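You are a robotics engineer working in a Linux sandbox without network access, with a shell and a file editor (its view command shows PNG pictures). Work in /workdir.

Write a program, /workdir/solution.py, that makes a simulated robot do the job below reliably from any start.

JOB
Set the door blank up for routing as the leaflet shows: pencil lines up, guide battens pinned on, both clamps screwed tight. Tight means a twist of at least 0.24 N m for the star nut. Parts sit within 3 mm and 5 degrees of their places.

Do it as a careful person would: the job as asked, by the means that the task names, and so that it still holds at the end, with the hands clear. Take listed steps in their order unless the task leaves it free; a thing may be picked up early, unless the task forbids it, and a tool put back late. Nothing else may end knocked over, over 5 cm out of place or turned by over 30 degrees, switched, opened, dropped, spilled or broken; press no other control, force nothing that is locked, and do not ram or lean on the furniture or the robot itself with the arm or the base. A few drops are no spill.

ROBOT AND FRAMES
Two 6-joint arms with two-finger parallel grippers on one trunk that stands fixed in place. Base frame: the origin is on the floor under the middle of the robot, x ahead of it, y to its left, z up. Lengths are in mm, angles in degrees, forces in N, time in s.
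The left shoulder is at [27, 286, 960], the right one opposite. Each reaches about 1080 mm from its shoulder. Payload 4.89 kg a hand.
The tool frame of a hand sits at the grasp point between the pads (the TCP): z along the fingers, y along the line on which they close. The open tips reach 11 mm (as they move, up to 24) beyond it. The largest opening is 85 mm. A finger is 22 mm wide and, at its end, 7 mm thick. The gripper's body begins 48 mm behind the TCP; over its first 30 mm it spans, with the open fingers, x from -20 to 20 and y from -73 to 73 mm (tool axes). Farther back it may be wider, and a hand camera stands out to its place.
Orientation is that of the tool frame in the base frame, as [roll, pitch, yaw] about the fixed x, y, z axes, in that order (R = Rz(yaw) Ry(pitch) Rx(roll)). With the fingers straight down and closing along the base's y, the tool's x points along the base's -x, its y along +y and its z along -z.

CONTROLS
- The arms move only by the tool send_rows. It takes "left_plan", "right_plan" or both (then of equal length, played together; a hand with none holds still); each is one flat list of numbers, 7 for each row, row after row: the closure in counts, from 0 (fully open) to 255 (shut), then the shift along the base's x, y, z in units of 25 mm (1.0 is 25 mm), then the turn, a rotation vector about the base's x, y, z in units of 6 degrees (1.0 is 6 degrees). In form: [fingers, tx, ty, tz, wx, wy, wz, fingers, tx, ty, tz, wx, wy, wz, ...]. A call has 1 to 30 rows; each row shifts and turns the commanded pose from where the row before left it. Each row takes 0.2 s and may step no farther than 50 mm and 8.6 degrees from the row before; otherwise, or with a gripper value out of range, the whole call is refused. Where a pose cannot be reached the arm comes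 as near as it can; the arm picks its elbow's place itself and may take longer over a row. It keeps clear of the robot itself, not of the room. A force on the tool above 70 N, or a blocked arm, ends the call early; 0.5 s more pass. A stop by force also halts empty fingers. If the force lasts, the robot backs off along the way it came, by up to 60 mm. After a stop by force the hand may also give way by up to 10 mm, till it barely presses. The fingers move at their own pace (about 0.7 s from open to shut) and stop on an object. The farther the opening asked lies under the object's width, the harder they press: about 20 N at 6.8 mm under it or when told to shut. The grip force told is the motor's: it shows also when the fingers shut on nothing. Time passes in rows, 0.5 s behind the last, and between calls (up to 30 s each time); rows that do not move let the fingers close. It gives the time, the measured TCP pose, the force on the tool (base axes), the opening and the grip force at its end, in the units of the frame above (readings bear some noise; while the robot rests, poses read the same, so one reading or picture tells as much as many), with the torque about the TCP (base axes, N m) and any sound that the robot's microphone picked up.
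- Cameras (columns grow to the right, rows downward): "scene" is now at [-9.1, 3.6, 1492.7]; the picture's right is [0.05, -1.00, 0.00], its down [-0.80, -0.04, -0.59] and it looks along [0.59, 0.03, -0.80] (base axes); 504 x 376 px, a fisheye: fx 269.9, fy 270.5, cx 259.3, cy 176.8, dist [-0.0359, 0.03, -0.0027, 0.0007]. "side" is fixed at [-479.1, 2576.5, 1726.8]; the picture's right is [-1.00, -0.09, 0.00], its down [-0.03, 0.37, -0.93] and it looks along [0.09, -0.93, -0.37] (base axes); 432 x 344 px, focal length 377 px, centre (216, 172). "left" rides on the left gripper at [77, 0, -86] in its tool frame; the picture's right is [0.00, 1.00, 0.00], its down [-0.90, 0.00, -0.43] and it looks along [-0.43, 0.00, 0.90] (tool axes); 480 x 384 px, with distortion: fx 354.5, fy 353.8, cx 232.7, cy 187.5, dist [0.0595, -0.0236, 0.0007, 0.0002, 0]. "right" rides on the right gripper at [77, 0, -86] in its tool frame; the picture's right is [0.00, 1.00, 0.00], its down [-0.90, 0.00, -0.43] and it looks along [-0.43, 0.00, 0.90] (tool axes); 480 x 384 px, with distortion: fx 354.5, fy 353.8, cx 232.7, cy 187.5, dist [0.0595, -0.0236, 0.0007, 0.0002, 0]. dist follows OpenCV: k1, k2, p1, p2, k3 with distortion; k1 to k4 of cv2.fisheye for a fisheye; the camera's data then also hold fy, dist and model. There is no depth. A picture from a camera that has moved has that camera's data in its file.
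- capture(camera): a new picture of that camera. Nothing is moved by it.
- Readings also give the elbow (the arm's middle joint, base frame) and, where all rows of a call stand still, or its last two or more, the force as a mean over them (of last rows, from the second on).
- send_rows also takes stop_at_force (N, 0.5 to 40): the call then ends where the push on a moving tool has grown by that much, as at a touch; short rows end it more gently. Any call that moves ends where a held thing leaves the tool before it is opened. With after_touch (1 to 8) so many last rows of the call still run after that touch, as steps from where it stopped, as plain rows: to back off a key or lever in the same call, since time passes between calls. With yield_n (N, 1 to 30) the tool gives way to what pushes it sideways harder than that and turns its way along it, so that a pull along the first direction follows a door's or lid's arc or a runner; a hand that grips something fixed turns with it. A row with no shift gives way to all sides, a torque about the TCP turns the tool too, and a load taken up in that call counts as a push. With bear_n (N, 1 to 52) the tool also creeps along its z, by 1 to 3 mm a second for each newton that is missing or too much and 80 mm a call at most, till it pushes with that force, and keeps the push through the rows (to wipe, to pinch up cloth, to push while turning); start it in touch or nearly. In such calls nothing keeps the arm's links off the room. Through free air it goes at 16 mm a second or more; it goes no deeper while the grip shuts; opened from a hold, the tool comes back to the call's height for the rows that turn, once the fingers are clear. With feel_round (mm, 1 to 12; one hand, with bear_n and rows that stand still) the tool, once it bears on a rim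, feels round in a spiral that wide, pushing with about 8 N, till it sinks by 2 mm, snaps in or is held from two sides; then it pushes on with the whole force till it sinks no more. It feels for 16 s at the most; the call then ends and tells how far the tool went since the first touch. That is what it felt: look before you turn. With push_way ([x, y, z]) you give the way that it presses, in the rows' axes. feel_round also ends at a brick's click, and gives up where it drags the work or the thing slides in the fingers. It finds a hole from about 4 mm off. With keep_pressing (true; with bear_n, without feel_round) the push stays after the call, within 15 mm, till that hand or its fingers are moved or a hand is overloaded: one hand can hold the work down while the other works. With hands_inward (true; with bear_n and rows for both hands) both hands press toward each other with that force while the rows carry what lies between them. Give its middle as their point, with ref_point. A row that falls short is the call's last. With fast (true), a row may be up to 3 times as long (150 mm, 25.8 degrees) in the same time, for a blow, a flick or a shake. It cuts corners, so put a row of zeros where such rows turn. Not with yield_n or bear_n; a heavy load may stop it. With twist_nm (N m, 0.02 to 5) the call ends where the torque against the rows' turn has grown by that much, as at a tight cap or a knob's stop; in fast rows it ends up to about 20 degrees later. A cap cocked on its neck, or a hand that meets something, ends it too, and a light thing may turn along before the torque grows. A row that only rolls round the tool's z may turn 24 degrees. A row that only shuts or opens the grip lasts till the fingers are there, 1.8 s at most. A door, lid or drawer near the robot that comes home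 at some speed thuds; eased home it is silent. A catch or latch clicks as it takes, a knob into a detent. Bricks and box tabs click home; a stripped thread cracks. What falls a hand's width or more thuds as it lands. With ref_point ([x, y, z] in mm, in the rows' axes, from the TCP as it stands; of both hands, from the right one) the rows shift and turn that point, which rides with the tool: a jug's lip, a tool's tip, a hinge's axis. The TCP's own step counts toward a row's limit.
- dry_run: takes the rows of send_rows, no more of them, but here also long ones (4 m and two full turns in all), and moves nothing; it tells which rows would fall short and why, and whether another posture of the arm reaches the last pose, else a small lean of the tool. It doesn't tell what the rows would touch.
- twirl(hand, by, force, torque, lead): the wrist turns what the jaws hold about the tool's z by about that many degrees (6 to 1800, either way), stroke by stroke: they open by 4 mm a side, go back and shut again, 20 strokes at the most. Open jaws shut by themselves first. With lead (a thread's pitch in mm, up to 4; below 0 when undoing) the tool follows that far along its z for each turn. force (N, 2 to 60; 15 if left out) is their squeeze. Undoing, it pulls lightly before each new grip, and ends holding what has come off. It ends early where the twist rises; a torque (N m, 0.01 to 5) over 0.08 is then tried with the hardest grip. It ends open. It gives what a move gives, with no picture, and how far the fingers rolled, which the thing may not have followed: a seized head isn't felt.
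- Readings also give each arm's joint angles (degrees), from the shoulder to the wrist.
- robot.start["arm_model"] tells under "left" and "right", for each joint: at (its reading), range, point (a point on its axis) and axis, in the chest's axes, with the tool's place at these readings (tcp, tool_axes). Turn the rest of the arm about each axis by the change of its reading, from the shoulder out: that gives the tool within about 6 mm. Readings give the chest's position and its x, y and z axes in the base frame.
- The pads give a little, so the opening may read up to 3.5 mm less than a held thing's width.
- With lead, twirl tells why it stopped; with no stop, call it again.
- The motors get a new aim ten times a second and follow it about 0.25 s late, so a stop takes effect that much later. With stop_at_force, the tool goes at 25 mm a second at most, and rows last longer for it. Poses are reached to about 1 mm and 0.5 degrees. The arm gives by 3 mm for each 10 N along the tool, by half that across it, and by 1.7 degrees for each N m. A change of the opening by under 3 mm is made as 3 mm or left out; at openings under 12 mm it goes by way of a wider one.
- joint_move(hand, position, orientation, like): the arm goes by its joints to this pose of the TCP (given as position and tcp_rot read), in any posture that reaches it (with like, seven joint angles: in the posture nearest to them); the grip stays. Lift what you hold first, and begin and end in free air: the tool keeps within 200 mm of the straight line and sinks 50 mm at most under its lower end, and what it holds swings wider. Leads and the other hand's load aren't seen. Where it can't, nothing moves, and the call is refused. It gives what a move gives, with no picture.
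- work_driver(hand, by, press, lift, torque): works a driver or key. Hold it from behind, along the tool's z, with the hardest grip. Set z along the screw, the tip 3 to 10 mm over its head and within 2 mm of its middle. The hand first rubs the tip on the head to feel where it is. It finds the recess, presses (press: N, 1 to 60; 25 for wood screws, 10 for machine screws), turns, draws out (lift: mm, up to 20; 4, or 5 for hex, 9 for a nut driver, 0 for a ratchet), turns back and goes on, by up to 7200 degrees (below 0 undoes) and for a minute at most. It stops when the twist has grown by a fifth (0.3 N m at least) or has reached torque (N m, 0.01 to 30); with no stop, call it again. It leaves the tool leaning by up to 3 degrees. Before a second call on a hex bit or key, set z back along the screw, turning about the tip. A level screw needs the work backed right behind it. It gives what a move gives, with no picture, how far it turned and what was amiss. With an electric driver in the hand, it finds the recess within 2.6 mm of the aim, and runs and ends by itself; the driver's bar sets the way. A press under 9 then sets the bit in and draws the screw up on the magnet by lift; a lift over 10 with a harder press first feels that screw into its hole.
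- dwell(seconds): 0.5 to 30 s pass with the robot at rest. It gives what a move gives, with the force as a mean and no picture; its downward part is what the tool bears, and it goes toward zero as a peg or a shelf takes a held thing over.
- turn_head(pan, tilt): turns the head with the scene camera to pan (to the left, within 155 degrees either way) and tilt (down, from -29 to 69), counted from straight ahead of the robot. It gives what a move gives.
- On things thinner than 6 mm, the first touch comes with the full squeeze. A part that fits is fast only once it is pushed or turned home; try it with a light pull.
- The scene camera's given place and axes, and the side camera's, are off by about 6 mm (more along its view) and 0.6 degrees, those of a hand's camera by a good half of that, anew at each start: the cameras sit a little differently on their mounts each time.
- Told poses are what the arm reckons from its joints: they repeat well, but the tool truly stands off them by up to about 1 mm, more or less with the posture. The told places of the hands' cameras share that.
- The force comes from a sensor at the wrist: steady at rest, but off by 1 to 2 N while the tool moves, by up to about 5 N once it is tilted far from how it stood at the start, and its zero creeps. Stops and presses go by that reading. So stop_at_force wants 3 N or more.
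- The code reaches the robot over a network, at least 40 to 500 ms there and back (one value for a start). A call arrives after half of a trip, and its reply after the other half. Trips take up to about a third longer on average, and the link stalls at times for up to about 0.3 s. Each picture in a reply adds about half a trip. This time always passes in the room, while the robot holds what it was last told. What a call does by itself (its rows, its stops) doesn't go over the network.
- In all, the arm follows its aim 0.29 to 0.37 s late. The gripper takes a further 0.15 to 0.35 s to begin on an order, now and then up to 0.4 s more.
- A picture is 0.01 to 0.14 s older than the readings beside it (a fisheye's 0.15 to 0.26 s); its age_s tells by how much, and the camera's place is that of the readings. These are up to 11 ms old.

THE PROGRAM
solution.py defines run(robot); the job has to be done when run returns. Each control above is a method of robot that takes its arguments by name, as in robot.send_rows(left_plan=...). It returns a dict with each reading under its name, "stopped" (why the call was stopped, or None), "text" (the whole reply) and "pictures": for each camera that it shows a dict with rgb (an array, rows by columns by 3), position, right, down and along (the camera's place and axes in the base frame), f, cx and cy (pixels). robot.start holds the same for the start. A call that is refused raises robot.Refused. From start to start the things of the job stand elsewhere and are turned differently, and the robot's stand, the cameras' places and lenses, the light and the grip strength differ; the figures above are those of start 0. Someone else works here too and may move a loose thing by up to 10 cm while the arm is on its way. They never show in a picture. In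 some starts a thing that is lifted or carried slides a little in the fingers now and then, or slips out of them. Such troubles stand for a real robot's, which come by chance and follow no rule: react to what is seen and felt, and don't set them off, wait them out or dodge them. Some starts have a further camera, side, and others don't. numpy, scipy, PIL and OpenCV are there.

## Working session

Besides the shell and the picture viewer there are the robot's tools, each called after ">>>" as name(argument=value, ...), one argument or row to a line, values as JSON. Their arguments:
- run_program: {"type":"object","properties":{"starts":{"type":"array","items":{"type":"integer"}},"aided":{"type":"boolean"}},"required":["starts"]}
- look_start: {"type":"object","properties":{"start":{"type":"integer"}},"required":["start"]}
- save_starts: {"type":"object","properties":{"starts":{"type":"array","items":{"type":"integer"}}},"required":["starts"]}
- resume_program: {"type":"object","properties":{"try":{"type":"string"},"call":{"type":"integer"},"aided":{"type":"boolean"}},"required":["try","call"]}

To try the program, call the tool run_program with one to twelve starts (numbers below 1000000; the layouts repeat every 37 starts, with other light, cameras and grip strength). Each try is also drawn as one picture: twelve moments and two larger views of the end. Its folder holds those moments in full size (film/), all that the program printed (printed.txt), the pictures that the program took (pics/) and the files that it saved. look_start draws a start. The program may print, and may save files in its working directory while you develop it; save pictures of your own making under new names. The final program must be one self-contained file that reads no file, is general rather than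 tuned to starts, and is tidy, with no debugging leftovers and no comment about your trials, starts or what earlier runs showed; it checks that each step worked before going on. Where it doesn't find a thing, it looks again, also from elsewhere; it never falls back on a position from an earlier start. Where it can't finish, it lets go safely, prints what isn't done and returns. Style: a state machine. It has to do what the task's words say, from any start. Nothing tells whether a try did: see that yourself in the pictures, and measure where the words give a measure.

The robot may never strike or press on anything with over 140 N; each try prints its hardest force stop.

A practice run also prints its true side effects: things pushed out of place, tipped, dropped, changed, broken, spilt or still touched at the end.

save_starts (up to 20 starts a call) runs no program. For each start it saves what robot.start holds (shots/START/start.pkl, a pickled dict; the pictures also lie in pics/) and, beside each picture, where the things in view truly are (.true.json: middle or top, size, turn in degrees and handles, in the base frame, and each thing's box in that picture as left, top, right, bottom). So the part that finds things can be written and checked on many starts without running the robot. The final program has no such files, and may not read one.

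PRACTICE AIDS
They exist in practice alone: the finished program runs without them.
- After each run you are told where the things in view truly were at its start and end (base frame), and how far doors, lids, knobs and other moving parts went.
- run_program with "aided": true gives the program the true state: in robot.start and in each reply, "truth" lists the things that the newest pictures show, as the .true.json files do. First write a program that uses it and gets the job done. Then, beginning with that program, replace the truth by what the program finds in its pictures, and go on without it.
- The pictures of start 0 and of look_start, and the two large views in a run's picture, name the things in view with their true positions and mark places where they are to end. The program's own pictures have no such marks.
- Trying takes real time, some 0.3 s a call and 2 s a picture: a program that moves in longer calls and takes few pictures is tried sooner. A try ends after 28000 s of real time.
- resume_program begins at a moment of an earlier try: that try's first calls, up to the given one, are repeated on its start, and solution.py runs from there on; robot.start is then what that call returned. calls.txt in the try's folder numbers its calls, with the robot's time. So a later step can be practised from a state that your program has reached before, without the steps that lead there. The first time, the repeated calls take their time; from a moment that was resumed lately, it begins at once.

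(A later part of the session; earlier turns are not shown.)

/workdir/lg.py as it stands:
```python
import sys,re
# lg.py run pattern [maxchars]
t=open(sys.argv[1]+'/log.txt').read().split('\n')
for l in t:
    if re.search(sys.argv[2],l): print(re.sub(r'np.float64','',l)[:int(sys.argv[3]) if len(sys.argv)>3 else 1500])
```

View /workdir/v/a.png

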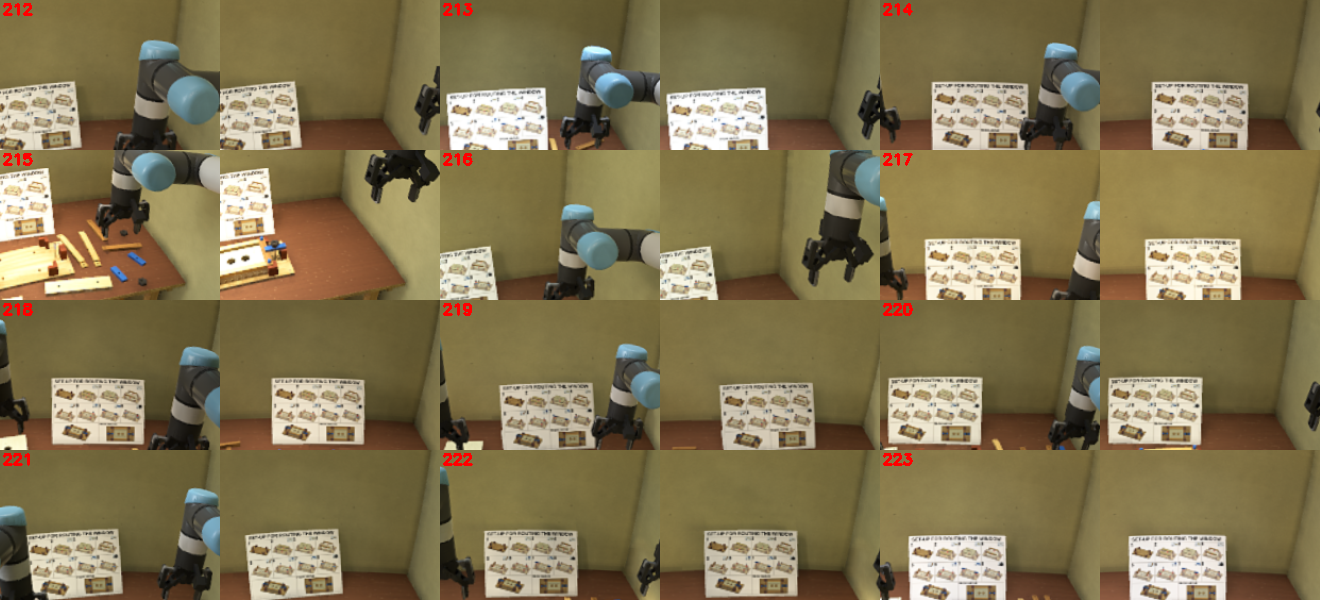

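```bash
cd /workdir && python3 lg.py runs/035_start215 'has moved' 420 | head -12; echo; grep -c 'has moved' runs/035_start215/log.txt; echo ---221; head -c 900 runs/035_start221/log.txt; echo; python3 lg.py runs/035_start221 'strip' 1300 | head -8
```

```text
[choose@187] right short batten at (841.8, -470.5, 740.2; yaw 85.18, lean 0.00) 0 [-94.82 -0. 0. ] cost 0.6 (0.0, -108.0, 30.0; yaw 0.00, lean 0.00); [approach] #65; #66; SETBACK the short batten has moved ; [recover] 
[choose@194] right short batten at (842.0, -470.2, 739.9; yaw 85.22, lean 0.00) 0 [-94.78 8. 0. ] cost 0.9 (0.0, -108.0, 30.0; yaw 0.00, lean 0.00); [approach] #67; #68; SETBACK the short batten has moved ; [recover] 
[choose@200] right short batten at (841.6, -470.3, 739.8; yaw 85.19, lean 0.00) 0 [-94.81 -0. 0. ] cost 1.1 (0.0, -108.0, 30.0; yaw 0.00, lean 0.00); [approach] #69; #70; SETBACK the short batten has moved ; [recover] 
[choose@206] right short batten at (841.7, -470.3, 739.6; yaw 85.19, lean 0.00) 0 [-94.81 -8. 0. ] cost 1.1 (0.0, -108.0, 30.0; yaw 0.00, lean 0.00); [approach] #71; #72; SETBACK the short batten has moved ; [recover] 
[choose@212] right short batten at (841.8, -470.6, 739.7; yaw 85.18, lean 0.00) 0 [-94.82 -8. 0. ] cost 1.3 (0.0, -108.0, 30.0; yaw 0.00, lean 0.00); [approach] #73; #74; SETBACK the short batten has moved ; [recover] 
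[choose@218] right short batten at (841.8, -470.2, 739.6; yaw 85.17, lean 0.00) 0 [-94.83 15. 0. ] cost 1.4 (0.0, -108.0, 30.0; yaw 0.00, lean 0.00); [approach] #75; #76; SETBACK the short batten has moved ; [recover] 
[choose@224] right short batten at (841.8, -470.4, 739.7; yaw 85.17, lean 0.00) 0 [-94.83 8. 0. ] cost 1.6 (0.0, -108.0, 30.0; yaw 0.00, lean 0.00); [approach] #77; #78; SETBACK the short batten has moved ; [recover] 
[choose@230] right short batten at (841.7, -470.3, 739.6; yaw 85.19, lean 0.00) 0 [-94.81 15. 0. ] cost 1.6 (0.0, -108.0, 30.0; yaw 0.00, lean 0.00); [approach] #79; #80; SETBACK the short batten has moved ; [recover] 
[choose@236] right short batten at (841.9, -470.4, 739.6; yaw 85.20, lean 0.00) 0 [-94.8 8. 0. ] cost 2.0 (0.0, -108.0, 30.0; yaw 0.00, lean 0.00); [approach] #81; #82; SETBACK the short batten has moved ; [recover] 

9
---221
[find_wall] #0; [survey] #1; #2; #3; #4; #5; #6; #7; #8; SETBACK the jig was not found ; [recover] [survey] #9; #10; #11; #12; #13; #14; #15; #16; #17; #18; #19; left [-2.22 3.64 2.69] (839.0, 9.5, 754.5; yaw 0.01, lean 0.00) 0.86; #20; #21; #22; right [-1.78 0.56 -2.31] (839.7, 9.8, 755.0; yaw -0.02, lean 0.00) 0.88; 739.76 -611.00 594.00 16; 
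[choose@51] right backing strip at (671.4, -120.6, 740.0; yaw 94.09, lean 0.00) 0 [94.09 8. 0. ] cost 0.9 (57.0, 0.0, 0.0; yaw 90.00, lean 0.00); [approach] #23; #24; backing strip at (671.5, -120.4, 739.9; yaw 93.87, lean 0.00) [0.22 0.29 -0.28] [93.87 8. -0. ] 74.00; [grasp] at [0. -0.3 -0.1][-0.39 -0.23 0.21]; width 56.00 [0.2 0.1 0.6]; [carry] #25; in hand [0. 0.5 -0. ][0.46 0.21 -0.08] 0.99; STOPPED@62 stopped in row 6 (right hand): the held thing left the tool; the commanded pose is now the measured one; stopped in row 6 (right hand): the he
[choose@51] right backing strip at (671.4, -120.6, 740.0; yaw 94.09, lean 0.00) 0 [94.09 8. 0. ] cost 0.9 (57.0, 0.0, 0.0; yaw 90.00, lean 0.00); [approach] #23; #24; backing strip at (671.5, -120.4, 739.9; yaw 93.87, lean 0.00) [0.22 0.29 -0.28] [93.87 8. -0. ] 74.00; [grasp] at [0. -0.3 -0.1][-0.39 -0.23 0.21]; width 56.00 [0.2 0.1 0.6]; [carry] #25; in hand [0. 0.5 -0. ][0.46 0.21 -0.08] 0.99; STOPPED@62 stopped in row 6 (right hand): the held thing left the tool; the commanded pose is now the measured one; stopped in row 6 (right hand): the held thing left the tool; the commanded pose is now the measured one [-153.1 -89.6 1.2][0.17 0.28 2.65] []; SETBACK the right arm was stopped on its way ; [recover] FELL (739.2, -79.8, 808.4; yaw 92.63, lean 0.32); [check] #26; #27; SIGHT backing strip 0 (678.8, -125.6, 740.3; yaw 96.10, lean 0.00) [0.98]; 
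[choose@67] right backing strip at (678.8, -125.6, 740.3; yaw 96.10, lean 0.00) 0 [96.1 8. 0. ] cost 1.4 (57.0, 0.0, 0.0; yaw 90.00, lean 0.00); [approach] #28; #29; backing strip at (679.2, -125.3, 739.6; yaw 96.10, lean 0.00) [0.24 0.08 -0.75] [96.1 8. -0. ] 67.00; [grasp] at [-0.2 -0.4 -0.2][0.38 0.24 0.03]; width 56.00 [-1.4 -0.3 1.5]; STOPPED@76 stopped in row 5 (right hand): the held thing left the tool; the commanded pose is now the measured one; SETBACK the backing strip slipped out ; [recover] FELL (679.2, -125.2, 769.8; yaw 96.11, lean 0.41); [check] #30; #31; SIGHT backing strip 0 (678.1, -126.4, 740.1; yaw 96.07, lean 0.00) [0.88]; 
[choose@81] right backing strip at (668.9, 144.5, 740.0; yaw 89.86, lean 0.00) 0 [89.86 15. 0. ] cost 1.6 (57.0, 0.0, 0.0; yaw 90.00, lean 0.00); [approach] #32; #33; backing strip at (669.6, 145.2, 739.9; yaw 89.98, lean 0.00) [0.11 0.57 -0.54] [89.98 15. 0. ] 74.00; [grasp] at [-0.4 0.6 -0.1][-0.2 -0. 0.22]; width 56.00 [-0.5 -1.2 1.8]; [carry] #34; in hand [0.2 0.2 -0.4][0.21 -0.03 -0.28] 0.99; [seat] #35; in hand [0. 0.1 -0. ][0.12 -0.2 0.05] 0.89; jig [0. 0.2 0. ][0. 0. 0.05] 0.57; 14 True [-0.3 0.4 -0.1][0.03 -0.23 -0.01] [0.3 -0.3 -1.4]; 0 True [-0.3 0.2 0.2][0.03 0.26 0.01] [-0.4 -0.5 0.1]; #36; in hand [-0. -0.1 -0.2][-0.17 -0.04 -0. ] 0.87; miss [0.09 0.17 -0.48] [0.21 0.53 0.45]; [release] [check] #37; #38; SIGHT backing strip 0 [-0.2 -0.1 -0.7][-0.2 -0.02 -0.03] [1.]; 
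[choose@104] right backing strip at (678.1, -126.4, 740.1; yaw 96.07, lean 0.00) 0 [96.07 -0. 0. ] cost 1.3 (-57.0, 0.0, 0.0; yaw 90.00, lean 0.00); [approach] #39; #40; backing strip at (678.6, -126.2, 740.0; yaw 96.11, lean 0.00) [0.25 0.13 -0.22] [96.11 -0. 0. ] 67.00; [grasp] at [-0.2 0. 0. ][-0.11 0.09 0.19]; width 56.00 [-0.1 0.7 0.8]; STOPPED@113 stopped in row 5 (right hand): the held thing left the tool; the commanded pose is now the measured one; SETBACK the backing strip slipped out ; [recover] FELL (678.6, -126.0, 770.2; yaw 96.30, lean 0.14); [check] #41; #42; SIGHT backing strip 0 (681.5, -127.9, 740.5; yaw 98.80, lean 0.00) [0.93]; 
[choose@118] left backing strip at (681.5, -127.9, 740.5; yaw 98.80, lean 0.00) 0 [-81.2 22. 0. ] cost 2.4 (-57.0, 0.0, 0.0; yaw 90.00, lean 0.00); [approach] #43; #44; backing strip at (681.5, -127.9, 739.2; yaw 98.78, lean 0.00) [0.66 -0.35 -1.11] [-81.22 22. -0. ] 74.00; [grasp] at [-0.2 -0.7 -0.3][0.04 -0.27 0.43]; width 56.00 [-0.4 -0.5 0.5]; [carry] #45; in hand [-0.2 -0.8 -0.4][-0.18 0.43 -0.27] 0.95; [seat] #46; in hand [-0. -0. -0.][-0.04 0.06 0.04] 0.92; jig [0.6 0.1 -0.1][0. 0. -0.02] 0.59; 14 True [-0.7 0.2 0.1][-0.24 -0.05 -0.42] [0.2 0. -1.8]; 0 False [1. 0.1 1.1][0.36 0.14 0.11] [0.9 -0.2 -1.7]; #47; in hand [-0. 0.1 -0.1][0.04 -0.08 -0.05] 0.93; miss [-0.29 0.93 0. ] [-0.16 1.04 1.48]; [release] [check] #48; #49; SIGHT backing strip 0 [0.4 0.6 -0.5][-0.14 -0.17 -0.03] [0.98]; 
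```

```bash
cd /workdir && python3 lg.py runs/035_start222 'star nut' 1900; echo ---220; grep -o '^\[choose@[0-9]*\] [a-z]* [a-z]* [a-z]* at ([0-9., -]*\|cost [0-9.]* [A-Za-z(]*\|SETBACK[^;]*;\|shoved[^;]*;' runs/035_start220/log.txt | tr '\n' ' ' | sed 's/\[choose/\n[/g'
```

```text
[choose@414] right star nut at (733.7, -429.9, 740.5; yaw 47.15, lean 0.00) 0 [-12.85 -0. 0. ] cost 2.0 None; [approach] #113; #114; star nut at (733.3, -429.0, 740.4; yaw 47.01, lean 0.00) [-0.55 0.08 -0.08] [-12.99 -0. 0. ] 52.80; [grasp] at [-0.1 -0.3 -0.1][-0.08 0.12 0.19]; width 34.80 [-0.4 -0.8 0.3]; [lay_down] 
[choose@427] left star nut at (666.1, -240.4, 740.6; yaw 0.00, lean 0.00) 0 [-60. -0. 0.] cost 0.0 (0.0, 146.0, 58.0; yaw 0.00, lean 0.00); [approach] #115; #116; star nut at (666.2, -240.3, 740.8; yaw -0.36, lean 0.00) [-0.18 0.71 -0.04] [-60.36 -0. 0. ] 52.80; [grasp] at [-0.4 -0.3 0.4][-0.06 0.31 -0.14]; width 34.80 [0.4 -0.4 0.6]; [carry] #117; in hand [-1.5 2.7 2.7][4.25 2.61 0.46] 0.89; [seat] #118; in hand [0.3 -0.1 -0.3][-0.15 -0.1 0.07] 0.80; jig [-0.1 0. -0.1][0. 0. -0.06] 0.96; 10 False [0.3 -0.1 8.7][-0.05 0.27 0.09] [0.3 -0.4 0.8]; #119; in hand [-0. -0. 0.][-0.05 0.18 0.08] 0.83; miss [0.11 -0.2 8.52] [0.37 -0.07 8.87]; CAUGHT; #120; in hand [0.1 -0. -0.1][-0.12 -0.11 -0.11] 0.82; jig [-0.2 -0.1 -0.1][0. 0. -0.09] 0.96; 10 False [-0.7 0.2 8.7][0.28 -0.17 0.02] [0.6 -0.5 0.6]; #121; in hand [-0.2 -0. 0.1][0.01 0.49 0.09] 0.79; miss [-0.86 0.13 8.68] [-0.64 0.35 9.06]; CAUGHT; #122; in hand [-0.2 -0. 0.1][0.02 0.31 0. ] 0.83; jig [-0.2 -0.2 -0.2][0. 0. -0.08] 0.97; 10 False [0.3 0. 8.9][-0.1 0.13 0.17] [0.4 -0.3 0.8]; #123; in hand [-0. 0. 0.][-0.05 -0.03 -0.01] 0.80; miss [0.13 -0.05 8.84] [0.31 0.15 8.97]; CAUGHT; SETBACK the star nut would not go into its seat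 ; [recover] [lay_down] [inspect] #124; #125; SIGHT clamp bar 0 [0.2 -0.8 -0.1][-0.01 -0.08 -0.14] [1.]; SIGHT clamp bar 0 [0.6 -1. -0.3][0.17 -0.15 0.54] [0.97]; [check] #126; #127; SIGHT star nut 0 (670.9, 120.2, 738.3; yaw -179.56, lean 4.82) [0.85]; 
[choose@467] left star nut at (670.9, 120.2, 738.3; yaw -179.56, lean 4.82) 0 [0.44 4.65 -1.28] cost 1.5 (0.0, 146.0, 58.0; yaw 0.00, lean 0.00); [approach] #128; #129; star nut at (671.9, 119.5, 738.4; yaw 179.27, lean 4.82) [0.99 -0.66 0.25] [-0.73 4.65 -1.28] 52.80; [grasp] at [0. -0. -0.4][-0.22 -0.05 -0.19]; width 34.80 [0.5 0. 0.4]; [carry] #130; in hand [-1.1 -0. 1.3][0.34 2.24 0.61] 0.87; [seat] #131; in hand [-0.5 0.1 0.5][0.1 0.72 0.32] 0.84; jig [-0.4 -0.3 -0.3][0. 0. -0.12] 0.94; 10 True [0.4 0.4 -0.3][0.03 -0.05 0.04] [0.5 -0.6 0.3]; #132; in hand [-0.3 0.1 0.2][0.36 0.41 0.14] 0.86; miss [0.11 0.32 -0.23] [0.34 0.57 0.16]; [release] [screw] None [0.43 0.77 5.16]; None [0.03 0.27 2.26]; the twist at the wrist rose to the torque asked for [0.73 0.37 1.96]; [check] #133; #134; SIGHT star nut 0 [0.1 0.2 -0.8][1.22 -0.67 22.61] [0.35 0.86 0.89 0.31 0.31 0.84 0.87 0.3 0.28 0.53 0.44 0.24]; 
[choose@498] right star nut at (626.0, -415.7, 740.4; yaw 83.19, lean 0.00) 0 [-36.81 -0. 0. ] cost 0.0 (0.0, -146.0, 58.0; yaw 0.00, lean 0.00); [approach] #135; #136; star nut at (625.5, -414.8, 740.4; yaw 82.50, lean 0.00) [-0.52 0.19 0.01] [-37.5 -0. 0. ] 52.80; [grasp] at [-0.3 0.1 0.1][0.16 -0.12 0. ]; width 34.80 [-0.6 -0.9 0.3]; [carry] #137; in hand [-3. 2.2 3. ][3.39 4.73 0.58] 0.87; [seat] #138; in hand [-0.2 -0.1 0.1][-0.17 0.6 0.05] 0.84; jig [0. 0.3 -0.1][0. 0. -0.05] 0.91; 10 False [0.2 -0. 9. ][0.11 0.41 0.04] [-0.6 -0.8 0.9]; #139; in hand [0.2 -0.1 -0.2][-0.21 -0.22 -0.15] 0.81; miss [0.17 -0.01 8.75] [0.24 0.03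 8.89]; CAUGHT; #140; in hand [-0.1 0. 0.1][-0.03 -0.06 0.01] 0.84; jig [-0. 0.3 -0.2][0. 0. -0.01] 0.90; 10 False [0.2 0.2 8.9][0.27 0.04 -0.1 ] [-0.4 -0.8 0.3]; #141; in hand [-0.2 -0. 0.1][0.05 0.81 0.03] 0.86; miss [-0.08 0.18 8.67] [0.21 0.28 9.36]; CAUGHT; #142; in hand [-0.2 0. 0.1][0.01 0.23 -0.07] 0.88; jig [0.1 0.1 -0.1][0. 0. -0.] 0.92; 10 False [-0.1 0.2 9.1][0.22 0.38 -0.06] [-0.5 -0.2 0.8]; #143; in hand [-0.2 -0. 0.1][0.03 0.36 -0.02] 0.82; miss [-0.55 0.16 8.92] [-0.29 0.26 9.5 ]; CAUGHT; SETBACK the star nut would not go into its seat ; [recover] [lay_down] [inspect] #144; #145; SIGHT clamp bar 0 [0.3 -0.3 1.1][0.31 0.57 0.38] [0.97]; [check] #146; #147; SIGHT star nut 0 (671.1, -201.0, 738.8; yaw -119.46, lean 5.85) [0.8]; 
[choose@538] right star nut at (671.1, -201.0, 738.8; yaw -119.46, lean 5.85) 0 [0.75 1.26 -5.71] cost 1.5 (0.0, -146.0, 58.0; yaw 0.00, lean 0.00); [approach] #148; #149; star nut at (671.5, -201.5, 738.9; yaw -122.66, lean 5.85) [0.82 -0.33 0.21] [-2.45 1.26 -5.71] 52.80; [grasp] at [0.6 0. -0.3][0.2 -0.14 0.05]; width 35.60 [-0.3 -0.7 0.6]; [carry] #150; in hand [-0.4 0.2 0.7][0.38 0.58 0.19] 0.72; [seat] #151; in hand [-0.5 0.1 0.5][0.5 0.65 0.17] 0.69; jig [-0.2 0.1 -0.3][0. 0. -0.02] 0.90; 10 True [-0.5 -0.5 -0.2][-0.05 0.13 0.25] [-0.7 0.2 0.1]; #152; in hand [-0.3 0.1 0.3][0.56 0.46 0.28] 0.79; miss [-1. -0.79 -0.28] [-0.5 -0.29 0.36]; [release] [screw] None [0.05 -0.14 3.4 ]; None [0.05 -0.14 0.9 ]; the twist at the wrist rose to the torque asked for [0.35 -0.04 0.5 ]; [check] #153; #154; SIGHT star nut 0 [0.1 0.1 -0.1][-0.03 -0.6 32.84] [0.22 0.52 0.81 0.81 0.28 0.4 0.82 0.73 0.23 0.36 0.51 0.55]; 
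---220

[@33] right backing strip at (664.1, -175.0, 740.1 cost 0.7 ( 
[@58] right backing strip at (658.7, 79.3, 740.6 cost 0.5 ( 
[@81] left door blank at (865.9, 256.0, 761.8 cost 0.2 ( 
[@105] right long batten at (832.5, -324.2, 740.0 cost 1.0 ( 
[@128] right long batten at (926.5, -269.4, 740.3 cost 1.1 ( 
[@151] right short batten at (893.1, -488.5, 740.3 cost 0.5 ( 
[@175] right short batten at (885.7, -381.3, 740.1 cost 0.5 ( 
[@199] left guide pin at (826.8, 421.4, 747.4 cost 2.2 None 
[@213] left guide pin at (686.1, 199.9, 747.4 cost 0.0 ( 
[@239] left guide pin at (759.4, 474.8, 747.3 cost 2.3 None 
[@252] left guide pin at (686.1, 199.9, 747.4 cost 0.0 ( 
[@278] right guide pin at (633.2, 242.3, 747.3 cost 4.1 None 
[@292] left guide pin at (666.1, 200.2, 747.4 cost 0.0 ( 
[@319] left guide pin at (952.7, 54.9, 747.3 cost 21.5 None shoved 0 12 120 True 125.47 [-1.7 -0.6 -0.2]; 
[@326] left guide pin at (963.5, 175.4, 747.3 cost 4.0 ( 
[@336] left guide pin at (950.9, 57.2, 747.4 cost 38.2 None shoved 0 0 120 True 125.80 [-1.1 -1.5 -0.9]; 
[@346] left guide pin at (950.1, 179.0, 747.4 cost 0.5 ( 
[@356] left guide pin at (950.3, 60.7, 747.2 cost 26.3 None shoved 0 0 60 True 63.46 [-1.3 -1.8 -0.3]; 
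[@363] left guide pin at (953.3, 119.6, 747.2 cost 10.1 None 
[@369] left guide pin at (952.8, 69.2, 747.5 cost 25.7 None shoved 0 0 100 True 105.63 [-1. -1.2 0.1]; 
[@378] left guide pin at (951.0, 170.4, 747.5 cost 0.2 ( 
[@384] left guide pin at (952.3, 71.2, 747.4 cost 19.9 None shoved 0 0 100 True 105.71 [-0.9 -1.3 0.1]; 
[@393] left guide pin at (951.2, 172.4, 747.5 cost 0.5 ( 
[@399] left guide pin at (953.8, 76.0, 747.4 cost 21.3 None 
[@401] left guide pin at (951.8, 75.8, 747.4 cost 24.1 None shoved 0 12 100 True 105.21 [-1.3 -1.9 -0.2]; 
[@410] left guide pin at (949.8, 176.5, 747.5 cost 1.7 ( 
[@416] left guide pin at (953.4, 79.4, 747.4 cost 23.2 None shoved 0 0 100 True 105.11 [-1.3 -0.7 -0.5]; 
[@425] left guide pin at (959.5, 179.1, 747.5 cost 4.9 None 
[@431] left guide pin at (955.7, 84.7, 747.5 cost 10.4 None shoved 180 12 20 True 22.76 [-1. 0.6 2.6]; 
[@441] left guide pin at (960.2, 66.9, 747.5 cost 11.0 None 
[@461] left guide pin at (953.5, 72.5, 747.6 cost 22.7 None shoved 0 0 100 True 105.31 [-1.4 -1.6 -0.2]; 
[@470] left guide pin at (959.2, 173.2, 747.6 cost 1.7 ( 
[@480] left guide pin at (953.7, 76.0, 747.5 cost 31.9 None shoved 0 0 80 True 84.12 [-1.3 -1.3 -0.2]; 
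[@489] left guide pin at (963.2, 154.2, 747.4 cost 6.7 None 
[@491] left guide pin at (957.5, 109.0, 747.5 cost 9.0 None 
[@504] left guide pin at (666.1, 119.9, 747.4 cost 0.2 ( 
[@531] right clamp bar at (937.7, -560.1, 740.2 cost 7.4 None shoved 90 0 60 True 66.01 [-0.4 -0.1 0. ]; 
[@542] right clamp bar at (947.7, -499.8, 739.9 cost 0.8 ( 
[@564] right clamp bar at (768.0, -554.4, 740.3 cost 8.0 None SETBACK the grip on the clamp bar missed ; 
[@574] right clamp bar at (767.6, -554.7, 740.2 cost 8.2 None 
[@587] right clamp bar at (666.1, -359.8, 740.4 cost 0.2 ( 
[@608] right star nut at (700.8, -411.0, 740.2 cost 2.0 None 
[@621] left star nut at (666.1, -239.8, 740.4 cost 0.0 ( 
[@653] right star nut at (737.0, -488.7, 740.8 cost 0.0 ( 
```

```bash
cd /workdir && cat src/f_find.py
```

```text
# ---------------------------------------------------------------- finding things

CELL = 2.0
FLAT_KINDS = (DOOR, STRIP, LONG, SHORT, BLOCK, BAR, NUT)
SHANK = np.array([(0, 0, z) for z in range(-21, -2, 2)], float)
ON_TABLE = (6, 6, 0.3, 0, 0, 5)
PIN_AT_REST = (3, 3, 0.3, 0, 0, 8)


def hulls_of(models):
    return [pose(hull) for shape, pose in models for hull in shape.hulls()]


class Mosaic:
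    """The views laid on a level plane in cells of 2 mm, leaving out what the fingers and known things cover."""

    def __init__(self, views, z, known=(), grow=1):
        rim = np.vstack([v.on_level([(0, 0), (v.width, 0), (0, v.height), (v.width, v.height)], z) for v in views])
        self.corner = np.maximum(rim[:, :2].min(0), (480, -800)) // CELL * CELL
        far = np.maximum(np.minimum(rim[:, :2].max(0), (1250, 800)), self.corner + 20)
        x, y = np.meshgrid(*(np.arange(a, b, CELL) for a, b in zip(self.corner, far)), indexing="ij")
        points, hulls = np.dstack([x, y, np.full_like(x, z)]), hulls_of(known)
        self.views, self.points, self.pixels, self.weights = views, points, [], []
        for view in views:
            pixels = view.project(points)
            free = sample((~(view.hidden | view.silhouette(hulls, grow))).astype(np.float32), pixels) > 0.9
            self.pixels.append(pixels)
            self.weights.append((free & view.inside(pixels)) * unit(view.camera.p - points)[..., 2] ** 16)
        self.seen = sum(self.weights) > 0

    def layers(self, colour):
        return [sample(v.colours[colour].astype(np.float32), pixels) for v, pixels in zip(self.views, self.pixels)]

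    def share(self, colour):
        """How much of each cell has this colour, with the most upright views counting most."""
        total = sum(w * layer for w, layer in zip(self.weights, self.layers(colour)))
        return (total / np.maximum(sum(self.weights), 1e-30)).astype(np.float32)

    def place(self, cell):
        return self.corner + CELL * np.asarray(cell, float)


def rectangles(mosaic, kind, limit, within=True):
    """Places (x, y, yaw) where a patch of the kind's size and colour stands free, the best first."""
    both = np.dstack([mosaic.share(kind.colour) * within, mosaic.seen]).astype(np.float32)
    if both[..., 0].sum() < 0.4 * kind.size[0] * kind.size[1] / CELL ** 2:
        return []
    length, width = (max(1, int(s / CELL) - 3) for s in kind.size[:2])
    ends, sides = (int(s / 2 / CELL) + 3 for s in kind.size[:2])
    side, found = int(np.hypot(*both.shape[:2])), []
    for yaw in np.arange(0, min(kind.period, 180), np.clip(500 / kind.size[0], 2, 15)):
        spin = turn("z", yaw)[:2, :2]
        shift = np.array(both.shape[:2]) / 2 - spin @ (side / 2, side / 2)
        turned = cv2.warpAffine(both, np.c_[spin[::-1, ::-1], shift[::-1]], (side, side), flags=cv2.WARP_INVERSE_MAP)
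        filled, seen = cv2.split(cv2.blur(turned, (width, length)))
        across, along = cv2.blur(turned[..., 0], (width, 2)), cv2.blur(turned[..., 0], (2, length))
        border = (np.maximum(np.roll(across, ends, 0), np.roll(across, -ends, 0))
                  + np.maximum(np.roll(along, sides, 1), np.roll(along, -sides, 1)))
        score = (filled / np.maximum(seen, 0.55) - 0.4 * border + 0.2 * (seen - 1)).astype(np.float32)
        for _ in range(limit):
            _, best, _, (column, row) = cv2.minMaxLoc(score)
            if best < 0.45:
                break
            found.append((best, *mosaic.place(spin @ (row, column) + shift), yaw))
            score[max(0, row - ends):row + ends, max(0, column - sides):column + sides] = 0
    kept = []
    for _, x, y, yaw in sorted(found, reverse=True):
        if not any((np.abs(flat(a, b, 0, c).local((x, y, 0))[:2]) < kind.size[:2] * 0.6).all() for a, b, c in kept):
            kept.append((x, y, yaw))
    return kept[:limit]


def nearest_views(views, point, count=3):
    """Those views that show the point best."""
    showing = [v for v in views if v.inside(v.project(point), -40)]
    return sorted(showing, key=lambda v: norm(v.project(point) - (v.width / 2, v.height * 0.4)))[:count]


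def ranked(things):
    return sorted(things, key=lambda thing: -thing.support)


def fit_at(kind, place, views, known, spread):
    """The best fit of a kind among the ways in which it may rest on a place."""
    poses = [place * rest for rest in kind.rests]
    fits = [fit_pose(kind.shape, pose, views, spread, known, 7.0, place) for pose in poses[:4]]
    if max(support for _, support in fits) < 0.75:
        poses = sorted(poses[4:], key=lambda pose: -sum(Trace(view, kind.shape, pose, reach=3).clearness for view in views))
        fits += [fit_pose(kind.shape, pose, views, spread, known, 7.0, place) for pose in poses[:16]]
    return Thing(kind, *max(fits, key=lambda fit: fit[1]))


def rival_support(fit, views, known):
    """A batten that has fallen over looks much like the other kind: how well that fits at either of its ends."""
    rival = {LONG: SHORT, SHORT: LONG}.get(fit.kind.proper)
    if rival is None or fit.kind in ORDER:
        return 0.0
    shift = (LONG.size[0] - SHORT.size[0]) / 2
    return max(fit_at(rival, fit.pose * flat(side * shift, 0, 0), views, known, ON_TABLE).support for side in SIGNS)


def flat_fits(kind, views, bench):
    """The things of a kind that lie on the table (the door: on its rest) besides the known, the best first."""
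    level, known, fits, found = bench.table + (REST.size[2] if kind is DOOR else 0), bench.models(), [], []
    merit = lambda fit: fit.support + 0.1 * (fit.kind is kind)
    for outline in (kind, *(posture for posture in kind.postures if posture.size[1] < kind.size[1])):
        if sum(fit.support > 0.85 for fit in fits) < bench.missing(kind):
            mosaic = Mosaic(views, level + 0.7 * outline.size[2], known)
            for x, y, yaw in rectangles(mosaic, outline, kind.count + 2, bench.on_table(mosaic.points)):
                place = flat(x, y, level, yaw)
                near = nearest_views(views, place.p)
                best = max((fit_at(posture, place, near, known, ON_TABLE) for posture in kind.postures), key=merit)
                if best.support > rival_support(best, near, known) + 0.03:
                    fits.append(best)
    for fit in sorted(fits, key=merit, reverse=True):
        if (fit.support > (0.55 if fit.kind is kind else 0.7) and colour_share(fit, views, known)[0] > 0.3
                and all(norm(fit.pose.p - other.pose.p) > 12 for other in found)):
            found.append(fit)
    return found


def pin_pose(head, yaw, rise):
    """A pin with its head's middle here and its shank rising by so many degrees."""
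    return Pose(head, turn("z", yaw) @ turn("y", 90 + rise)) * Pose((0, 0, -7))


def lying_pin_fits(head, views, bench):
    """Fits of a pin that lies on its head here, for the directions in which a shank stands out most."""
    poses = [pin_pose(head, yaw, 0) for yaw in range(0, 360, 6)]
    lines = np.array([[pose(SHANK + (0, y, 0)) for y in (-5.5, 0, 5.5)] for pose in poses])
    contrast = np.zeros(len(poses))
    for view in views:
        pixels = view.project(lines)
        left, middle, right = np.moveaxis(sample(view.tone, pixels), 1, 0)
        contrast += (np.minimum(norm(middle - left), norm(middle - right)).clip(0, 0.5) * view.shows(pixels).all(1)).mean(1)
    peaks = (contrast >= np.maximum(np.roll(contrast, 1), np.roll(contrast, -1))) & (contrast > 0.7 * contrast.max())
    fits = []
    for i in [i for i in np.argsort(-contrast) if peaks[i] and contrast[i] > 0.07 * len(views)][:3]:
        propped = [pin_pose(head, 6 * i, rise) for rise in range(0, 52, 2)]
        free = ~bench.fills(np.array([pose(SHANK) for pose in propped]) - 3 * UP).any(1)
        fits += [fit_pose(PIN.shape, propped[k], views, PIN_AT_REST, bench.models(), 4.5, flat(*head))
                 for k in {0, free.argmax()}]
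    return [(pose, support) for pose, support in fits if bench.fills(pose(SHANK)).mean() < 0.3]


def leans(pose, bench):
    """Whether a pin can stand like this: its tip on something, its head against something, and clear of both."""
    collar = np.array([(11 * np.cos(a), 11 * np.sin(a), z) for a in np.arange(12) * np.pi / 6 for z in (-4, 7)])
    return (bench.fills(pose((0, 0, -26)) - 6 * UP) and bench.fills(pose(collar)).any()
            and not bench.fills(pose(SHANK) + UP).any())


def leaning_pin_fits(head, views, bench):
    """Fits of a pin that holds its head up here."""
    poses = [pin_pose(head, yaw, rise) for rise in range(-84, -11, 12)
             for yaw in np.arange(0, 360, 14 / np.cos(np.radians(rise)))]
    poses = sorted((pose for pose in poses if leans(pose, bench)),
                   key=lambda pose: -sum(Trace(view, PIN.shape, pose, reach=2).clearness for view in views))
    fits = [fit_pose(PIN.shape, pose, views, (3, 3, 3, 6, 6, 0), bench.models(), 4.5, pose * Pose((0, 0, 7)))
            for pose in poses[:5]]
    return [(pose, support - 0.1) for pose, support in fits if pose.lean < 75 and leans(pose, bench)]


def pin_fits(view, centre, views, bench):
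    """Fits of a pin to a blue patch: lying on something level, or where the other views show blue too."""
    ray = np.array([view.on_level(centre, bench.table + height)[0] for height in np.arange(7, 90, 2.0)])
    heads = [view.on_level(centre, level + 7)[0] for level in (bench.table, *(bench.jig.p[2] + np.array([0, 18, 30, 46])))]
    heads = [h for h in heads if bench.fills(h - 9 * UP) and not bench.fills(h)] or heads[:1]
    showing = lambda head: [v for v in nearest_views(views, head) if v.shows(v.project(head))]
    fits = [fit for head in heads for fit in lying_pin_fits(head, showing(head), bench)]
    votes = sum(sample(v.colours["blue"].astype(np.float32), v.project(ray)) * v.shows(v.project(ray)) for v in views)
    agreed = ray[votes > votes.max() - 0.5]
    if max((fit[1] for fit in fits), default=0) < 0.7 and np.ptp(agreed[:, 2]) < 45 and agreed[:, 2].mean() > bench.table + 13:
        fits += leaning_pin_fits(agreed.mean(0), showing(agreed.mean(0)), bench)
    return fits


def head_centres(view, bench):
    """Pixels at which the view may show the head of an unknown pin; a large patch may be several that touch."""
    known = hulls_of(t.model for t in bench.things if t.kind.colour == "blue")
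    count, labels = cv2.connectedComponents((view.colours["blue"] & ~view.hidden & ~view.silhouette(known, 2)).astype(np.uint8))
    for label in range(1, count):
        pixels = np.argwhere(labels == label)[:, ::-1].astype(float)
        point = view.on_level(pixels.mean(0), bench.table + 7)[0]
        area = len(pixels) * (norm(point - view.camera.p) / view.K[0, 0]) ** 2
        if 70 < area < 750 and bench.on_table(point):
            pixels = pixels[np.argsort(pixels @ np.linalg.eigh(np.cov(pixels.T))[1][:, 1])]
            for heads in range(1 + int(area / 450), 2 + int(area / 270)):
                yield from (part.mean(0) for part in np.array_split(pixels, heads))


def find_pins(views, bench):
    """The pins that the views show besides the known ones, the best first."""
    fits, pins = [], []
    for view in views:
        for centre in head_centres(view, bench):
            sure = [pose((0, 0, 7)) for pose, support in fits if support > 0.7]
            if all(norm(view.on_level(centre, head[2])[0] - head) > 9 for head in sure):
                fits += sorted(pin_fits(view, centre, views, bench), key=lambda fit: fit[1])[-1:]
    for pose, support in sorted(fits, key=lambda fit: -fit[1]):
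        head = pose((0, 0, 7))
        if support > 0.45 and all(norm(view.on_level(view.project(head), other[2])[0] - other) > 10
                                  for other in (pin.pose((0, 0, 7)) for pin in pins) for view in nearest_views(views, head, 1)):
            pins.append(Thing(PIN, pose, support))
    return pins


def find_jig(views, table):
    """The jig's pose, from its board's size and its edges; None where no view shows it.

    Each view judges a place by itself, as the cameras' mounts are not yet known well."""
    fit = lambda pose, some: fit_pose(JIG.shape, pose, some, (10, 10, 10, 0, 0, 3), reach=14.0)
    jigs = []
    for x, y, yaw in rectangles(Mosaic(views, table + BOARD), JIG, 9):
        pose, _ = fit(flat(x, y, table + BOARD, wrap(yaw, 180)), views)
        jigs.append(Thing(JIG, pose, sum(fit(pose, [view])[1] for view in nearest_views(views, pose.p)) / 3))
    return next((jig.pose for jig in ranked(jigs) if jig.support > 0.6), None)


def calibrate(views, jig):
    """The camera's true mount on the hand and the jig's pose, from views of the jig and of the hand's own pads."""
    spread, random, fits = np.array([3, 3, 3, 0.4, 0.4, 0.4, 6, 6, 6, 0, 0, 2]), np.random.default_rng(0), []
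    while len(fits) < 8 and all(support < 0.83 for support, _ in fits):
        x = random.normal(0, spread / 2) * bool(fits)
        for width, widths in passes(20.0) + passes(10.0) + passes(3.0):
            for view in views:
                view.remount(MOUNT.nudged(x))
            on_jig = [t for t in (Trace(v, JIG.shape, jig.nudged(x[6:]), reach=width) for v in views) if t.count]
            on_pads = [Trace(v, finger_shape(v.opening), v.tool, reach=1.5 * width, masked=False) for v in views[-2:]]

            def shifts(values):
                mount, pose = MOUNT.nudged(values), jig.nudged(values[6:])
                return ([t.shift(pose, t.view.tool * mount) for t in on_jig]
                        + [t.shift(t.view.tool, t.view.tool * mount) for t in on_pads])

            x, matched = settle_edges(on_jig + on_pads, shifts, x, spread, widths)
        fits.append((float(matched.mean()), x))
    support, x = max(fits, key=lambda fit: fit[0])
    for view in views:
        view.remount(MOUNT.nudged(x))
    return MOUNT.nudged(x), jig.nudged(x[6:]), support


def table_edge(views, table, axis):
    """The least x (axis 0) or y (axis 1) at which the views show table."""
    mosaic = Mosaic(views, table)
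    counts = cv2.erode((mosaic.share("table") > 0.5).astype(np.uint8), np.ones((5, 5), np.uint8)).sum(1 - axis)
    wide = np.flatnonzero(counts * CELL > 80)
    return mosaic.corner[axis] + CELL * (wide[0] - 2) if len(wide) else None


def patches(mask, size):
    """The connected patches of a mask, leaving out whatever is narrower than so many cells."""
    count, labels = cv2.connectedComponents(cv2.morphologyEx(mask, cv2.MORPH_OPEN, np.ones((size, size), np.uint8)))
    return (labels == label for label in range(1, count))


def map_clutter(views, bench):
    """Heights for whatever else stands on the table: small things count as low, a wide board as leaning back.

    Pictures printed on the board may have the table's colour, so the gaps in it are filled."""
    mosaic = Mosaic(views, bench.table, bench.models(), grow=4)
    bare = np.any([(layer < 0.5) & (w > 0) for layer, w in zip(mosaic.layers("any"), mosaic.weights)], 0)
    other = (mosaic.seen & ~bare).astype(np.uint8)
    first = np.maximum((np.array([bench.front + 8, bench.wall + 24]) - mosaic.corner) // CELL, 0).astype(int)
    other[:first[0]] = other[:, :first[1]] = 0
    heights, board = np.zeros((2,) + other.shape, np.float32)
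    for patch in patches(other, 5):
        heights[patch] = 85 if patch.sum() * CELL ** 2 > 5000 else 25
    for patch in patches(cv2.morphologyEx(other, cv2.MORPH_CLOSE, np.ones((4, 4), np.uint8)), 5):
        if patch.any(0).sum() * CELL > 250:
            cv2.fillConvexPoly(board, cv2.convexHull(np.argwhere(patch)[:, ::-1].astype(np.int32)), 1)
    to_map = np.c_[np.eye(2) * CELL, (mosaic.corner - MAP_CORNER)[::-1]]
    heights, board = (cv2.warpAffine(layer, to_map, MAP_SIZE[::-1], flags=cv2.INTER_NEAREST) for layer in (heights, board))
    bench.backdrop = np.maximum.accumulate(board, 0) > 0
    bench.clutter = np.where(bench.backdrop, np.minimum(2.4 * np.cumsum(bench.backdrop, 0), 280), heights).astype(np.float32)


def find_things(views, bench, kinds):
    """Adds to the bench's things those of these kinds that the views show besides the known ones."""
    for kind in kinds:
        missing = bench.missing(kind)
        if missing > 0:
            found = find_pins(views, bench) if kind is PIN else flat_fits(kind, views, bench)
            bench.things += found[:missing]


def colour_share(thing, views, others):
    """How much of the thing's top the views show, and how much of that has its colour."""
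    points = thing.pose(thing.kind.patch)
    seen, coloured = np.zeros(len(points), bool), np.zeros(len(points), bool)
    for view in views:
        pixels = view.project(points)
        shown = view.shows(pixels)
        for shape, pose in others:
            shown &= ~shape.hides(pose, points, view.camera.p)
        seen |= shown
        coloured |= shown & (sample(view.colours[thing.kind.colour].astype(np.float32), pixels) > 0.5)
    return seen.mean(), coloured.sum() / max(1, seen.sum())


def refit(thing, views, bench):
    """Brings a loose thing's pose and posture up to date; tells whether it still lies about there."""
    kind, rest = thing.kind, bench.without(thing)
    others = rest.models()
    if kind is PIN:
        fits = [Thing(PIN, *fit_pose(PIN.shape, thing.pose, views, PIN_AT_REST, others, 4.5, flat(*thing.pose((0, 0, 7)))))]
        fits += [pin.doubted(0.05) for pin in find_pins(views, rest) if norm(pin.pose.p - thing.pose.p) < 15]
    else:
        fit = lambda posture, pose: Thing(posture, *fit_pose(posture.shape, pose, views, ON_TABLE, others, 7.0, flat(*pose.p)))
        fits = [fit(kind, thing.pose)]
        if fits[0].support < 0.85:
            fits += [fit(other, thing.pose * spin).doubted(0.15) for other in kind.proper.postures for spin in other.rests[:4]
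                     if other is not kind]
    fits = [fit for fit in ranked(fits) if fit.support > (0.45 if fit.kind is kind else 0.73)
            and colour_share(fit, views, others)[1] > 0.6 and rival_support(fit, views, others) < fit.support + 0.15]
    if fits:
        thing.kind, thing.pose = fits[0].kind, fits[0].pose
    return bool(fits)


def refresh(views, bench, wanted=None):
    """Follows the loose things in view; returns those that have gone from their places."""
    gone = []
    for thing in bench.loose():
        seen, coloured = colour_share(thing, views, bench.without(thing).models())
        if (seen > 0.6 or thing is wanted) and not refit(thing, views, bench) and (coloured < 0.85 or thing is wanted):
            gone.append(thing)
    bench.things = [t for t in bench.things if t not in gone or t.kind is REST]
    find_things(views, bench, FLAT_KINDS + (PIN,))
    return gone


def fit_in_hand(kind, view, known, others=()):
    """The pose of a held thing and how well it matches: about as known, or slid and turned between the pads."""
    y, z = view.tool.R[:, 1], known.R[:, 2]
    if kind is PIN:
        middle, firm, free = known((0, 0, 7)), (0.2, 0.4, 1.0, 3.0, 0.5, 0), (1.5, 0.4, 2.0, 3.0, 6.0, 0)
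        slides = itertools.product((0,), (0,), range(-4, 9, 2), (-3, 0, 3), range(-48, 49, 6), (0,))
    else:
        middle, firm, free = view.tool((0, 0, 16)), (2.0, 0.4, 1.0, 0.6, 1.0, 0.7), (3.0, 0.4, 2.0, 0.6, 3.0, 0.7)
        slides = itertools.product(range(-8, 9, 2), (0,), (-9, -5, -1, 3), (0,), range(-18, 19, 4), (0,))
    x = unit(cross(y, z))
    pivot = Pose(middle, np.c_[x, cross(z, x), z])
    moved = lambda change: (pivot.nudged(change) * pivot.inv() * known, pivot.nudged(change))
    stays = [moved((0, 0, 0, swing, 0, 0)) for swing in ((0, -3, 3) if kind is PIN else (0,))]
    best = max((fit_pose(kind.shape, pose, [view], firm, others, 5.0, at) for pose, at in stays), key=lambda fit: fit[1])
    if best[1] < 0.9:
        starts = sorted(map(moved, slides), key=lambda start: -Trace(view, kind.shape, start[0], others, 1.5).clearness)
        fits = [fit_pose(kind.shape, pose, [view], free, others, 4.0, at) for pose, at in starts[:6]]
        slid = max(fits, key=lambda fit: fit[1])
        if slid[1] > best[1] + (0.12 if kind in (PIN, NUT) else 0.06):
            return slid
    return best


# ---------------------------------------------------------------- finding a part that has fallen

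def edge_field(view, bench):
    """The direction of the edges over the table, as a doubled angle's cosine and sine, leaving out those of known things."""
    dy, dx = np.gradient(view.tone, axis=(0, 1))
    field = np.dstack([(dx * dx - dy * dy).sum(2), (2 * dx * dy).sum(2)]) / ((dx * dx + dy * dy).sum(2) + 0.07 ** 2)[..., None]
    pixels, known = np.indices((view.width, view.height)).T, bench.models()
    elsewhere = ~bench.on_table(view.on_level(pixels, bench.table), 0).reshape(view.hidden.shape)
    explained = cv2.dilate(elsewhere.astype(np.uint8), np.ones((15, 15), np.uint8)) | view.hidden
    for model in known:
        trace = Trace(view, *model, known, 0.0)
        for pixel, normal in zip(trace.pixels, trace.normals):
            ends = [tuple((pixel + side * 2.5 * normal[::-1] * [1, -1]).round().astype(int)) for side in SIGNS]
            cv2.line(explained, *ends, 1, 4)
    return (field * (1 - explained)[..., None]).astype(np.float32)


def resting_states(kind, relief, places, inset):
    """For rows (x, y, yaw): rows (x, y, z, yaw, pitch, roll) of the part lying as low as it can on what is there."""
    u, v = (np.linspace(-1, 1, int(size / 9) + 2, dtype=np.float32) * (size / 2 - inset) for size in kind.size[:2])
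    c, s = (f(np.radians(places[:, 2]))[:, None, None] for f in (np.cos, np.sin))
    cells = map_cells(places[:, None, None, :2] + np.stack([c * u[:, None] - s * v, s * u[:, None] + c * v], -1))
    under = relief.layers[2][cells[..., 0], cells[..., 1]]
    slopes = np.float32([0] + [side * a for a in (0.03, 0.06, 0.1, 0.15, 0.21, 0.28, 0.37, 0.5, 0.7) for side in SIGNS])
    along = np.stack([(under - a * u[:, None]).max(1) for a in slopes], 1)
    heights = np.stack([(along - b * v).max(2) for b in slopes], 2) + 2 * (np.abs(slopes)[:, None] + np.abs(slopes))
    a, b = np.unravel_index(heights.reshape(len(places), -1).argmin(1), heights.shape[1:])
    return np.c_[places[:, :2], relief.bench.table + heights.min((1, 2)), places[:, 2],
                 np.degrees(np.arctan(np.c_[-slopes[a], slopes[b]]))]


def edge_match(kind, states, views, fields):
    """How well the edges of the part's top meet edges in the views, for each row of states."""
    top = np.flatnonzero(kind.shape.points[:, 2] > 0.49 * kind.size[2])
    top = top[np.linspace(0, len(top) - 1, 60).astype(int)]
    turns = Rotation.from_euler("ZYX", states[:, 3:], degrees=True).as_matrix().transpose(0, 2, 1)
    points, tangents = kind.shape.points[top] @ turns + states[:, None, :3], kind.shape.tangents[top] @ turns
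    match = np.zeros(len(states))
    for view, field in zip(views, fields):
        pixels = view.project(points)
        x, y = np.moveaxis(unit(view.project(points + tangents) - pixels + 1e-9), 2, 0)
        match -= ((sample(field, pixels) * np.dstack([x * x - y * y, 2 * x * y])).sum(2) * view.inside(pixels)).mean(1)
    return match


def lies_still(thing, relief):
    """Whether a thing can lie so: sunk into nothing, and borne on both sides of its middle."""
    kind, pose = thing.kind, thing.pose
    borne = kind.skin[relief.gaps(pose(kind.skin), 4) < 5, 0]
    return relief.bench.fills(pose(kind.core)).mean() < 0.1 and borne.min(initial=99) < 8 and borne.max(initial=-99) > -8


def find_fallen(kind, views, bench, near, spread):
    """Fits of a part that lies anyhow, on the jig or on other things, within about the spread (mm) of a pose."""
    random, relief, known = np.random.default_rng(0), Relief(bench), bench.models()
    fields = [edge_field(view, bench) for view in views]
    blurred = lambda width: [cv2.GaussianBlur(field, (0, 0), width) for field in fields]
    coarse, states = blurred(3.5), []
    for scale, inset in itertools.product(np.linspace(0.1, 1, int(spread / 9)) * spread, (1.0, 6.0)):
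        places = random.normal((*near.p[:2], near.yaw), scale * np.array([1, 1, 110 / kind.size[0]]), (2000, 3))
        places[::2, 2] += 180
        places[::3, 2] += random.uniform(0, 360, len(places[::3]))
        batch = resting_states(kind, relief, places, inset)
        states.append(batch[np.argsort(-edge_match(kind, batch, views, coarse))[:8]])
    states = np.vstack(states)
    step = np.array([3, 3, 4, 250 / kind.size[0], 350 / kind.size[0], min(4, 200 / kind.size[1])])
    for width in (3.5, 3.0, 2.5, 2.0, 2.0, 1.5, 1.5, 1.0):
        tries = states[:, None] + random.normal(0, step * width / 3, (len(states), 40, 6)) * (np.arange(40) > 0)[:, None]
        match = edge_match(kind, tries.reshape(-1, 6), views, blurred(width)).reshape(len(states), -1)
        states = tries[np.arange(len(states)), match.argmax(1)][np.argsort(-match.max(1))[:max(12, len(states) * 2 // 3)]]
    poses = [Pose(state[:3], Rotation.from_euler("ZYX", state[3:], degrees=True).as_matrix()) for state in states]
    things = [Thing(kind, *fit_pose(kind.shape, pose, views, (4, 4, 4, 4, 4, 4), known, 6.0)) for pose in poses]
    return [thing for thing in things if lies_still(thing, relief) and colour_share(thing, views, known)[1] > 0.6]


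def locate(postures, views, bench, near, spread):
    """Fits of a part that is not among the known things and lies in one of these postures, round about a pose."""
    if postures[0] is PIN:
        return find_pins(views, bench)
    found = flat_fits(postures[0], views, bench)
    if not found or found[0].support < 0.85:
        found += [thing.doubted(0.05) for posture in postures for thing in find_fallen(posture, views, bench, near, spread)]
    return ranked(found)
```

```bash
cd /workdir && cat show.py; python3 show.py runs/035_start215 '[65,66,68,84]' 2 1.2
```

```text
import sys
exec(open('dev.py').read())
def sheet(ims,name,cols=3,f=1.0):
    out=[]
    for i,im in ims:
        im=cv2.resize(im[::-1,::-1,::-1],None,fx=f,fy=f,interpolation=cv2.INTER_AREA if f<1 else cv2.INTER_CUBIC); cv2.putText(im,str(i),(5,20),0,0.6,(0,255,255),2); out.append(im)
    grid(out,name,cols)
if __name__=='__main__':
    S=shots(sys.argv[1]); idx=[i for i in eval(sys.argv[2]) if i<len(S)]
    sheet([('%d %s'%(i,S[i]['tag']),S[i]['rgb']) for i in idx],'v/a.png',int(sys.argv[3]),float(sys.argv[4]))
```

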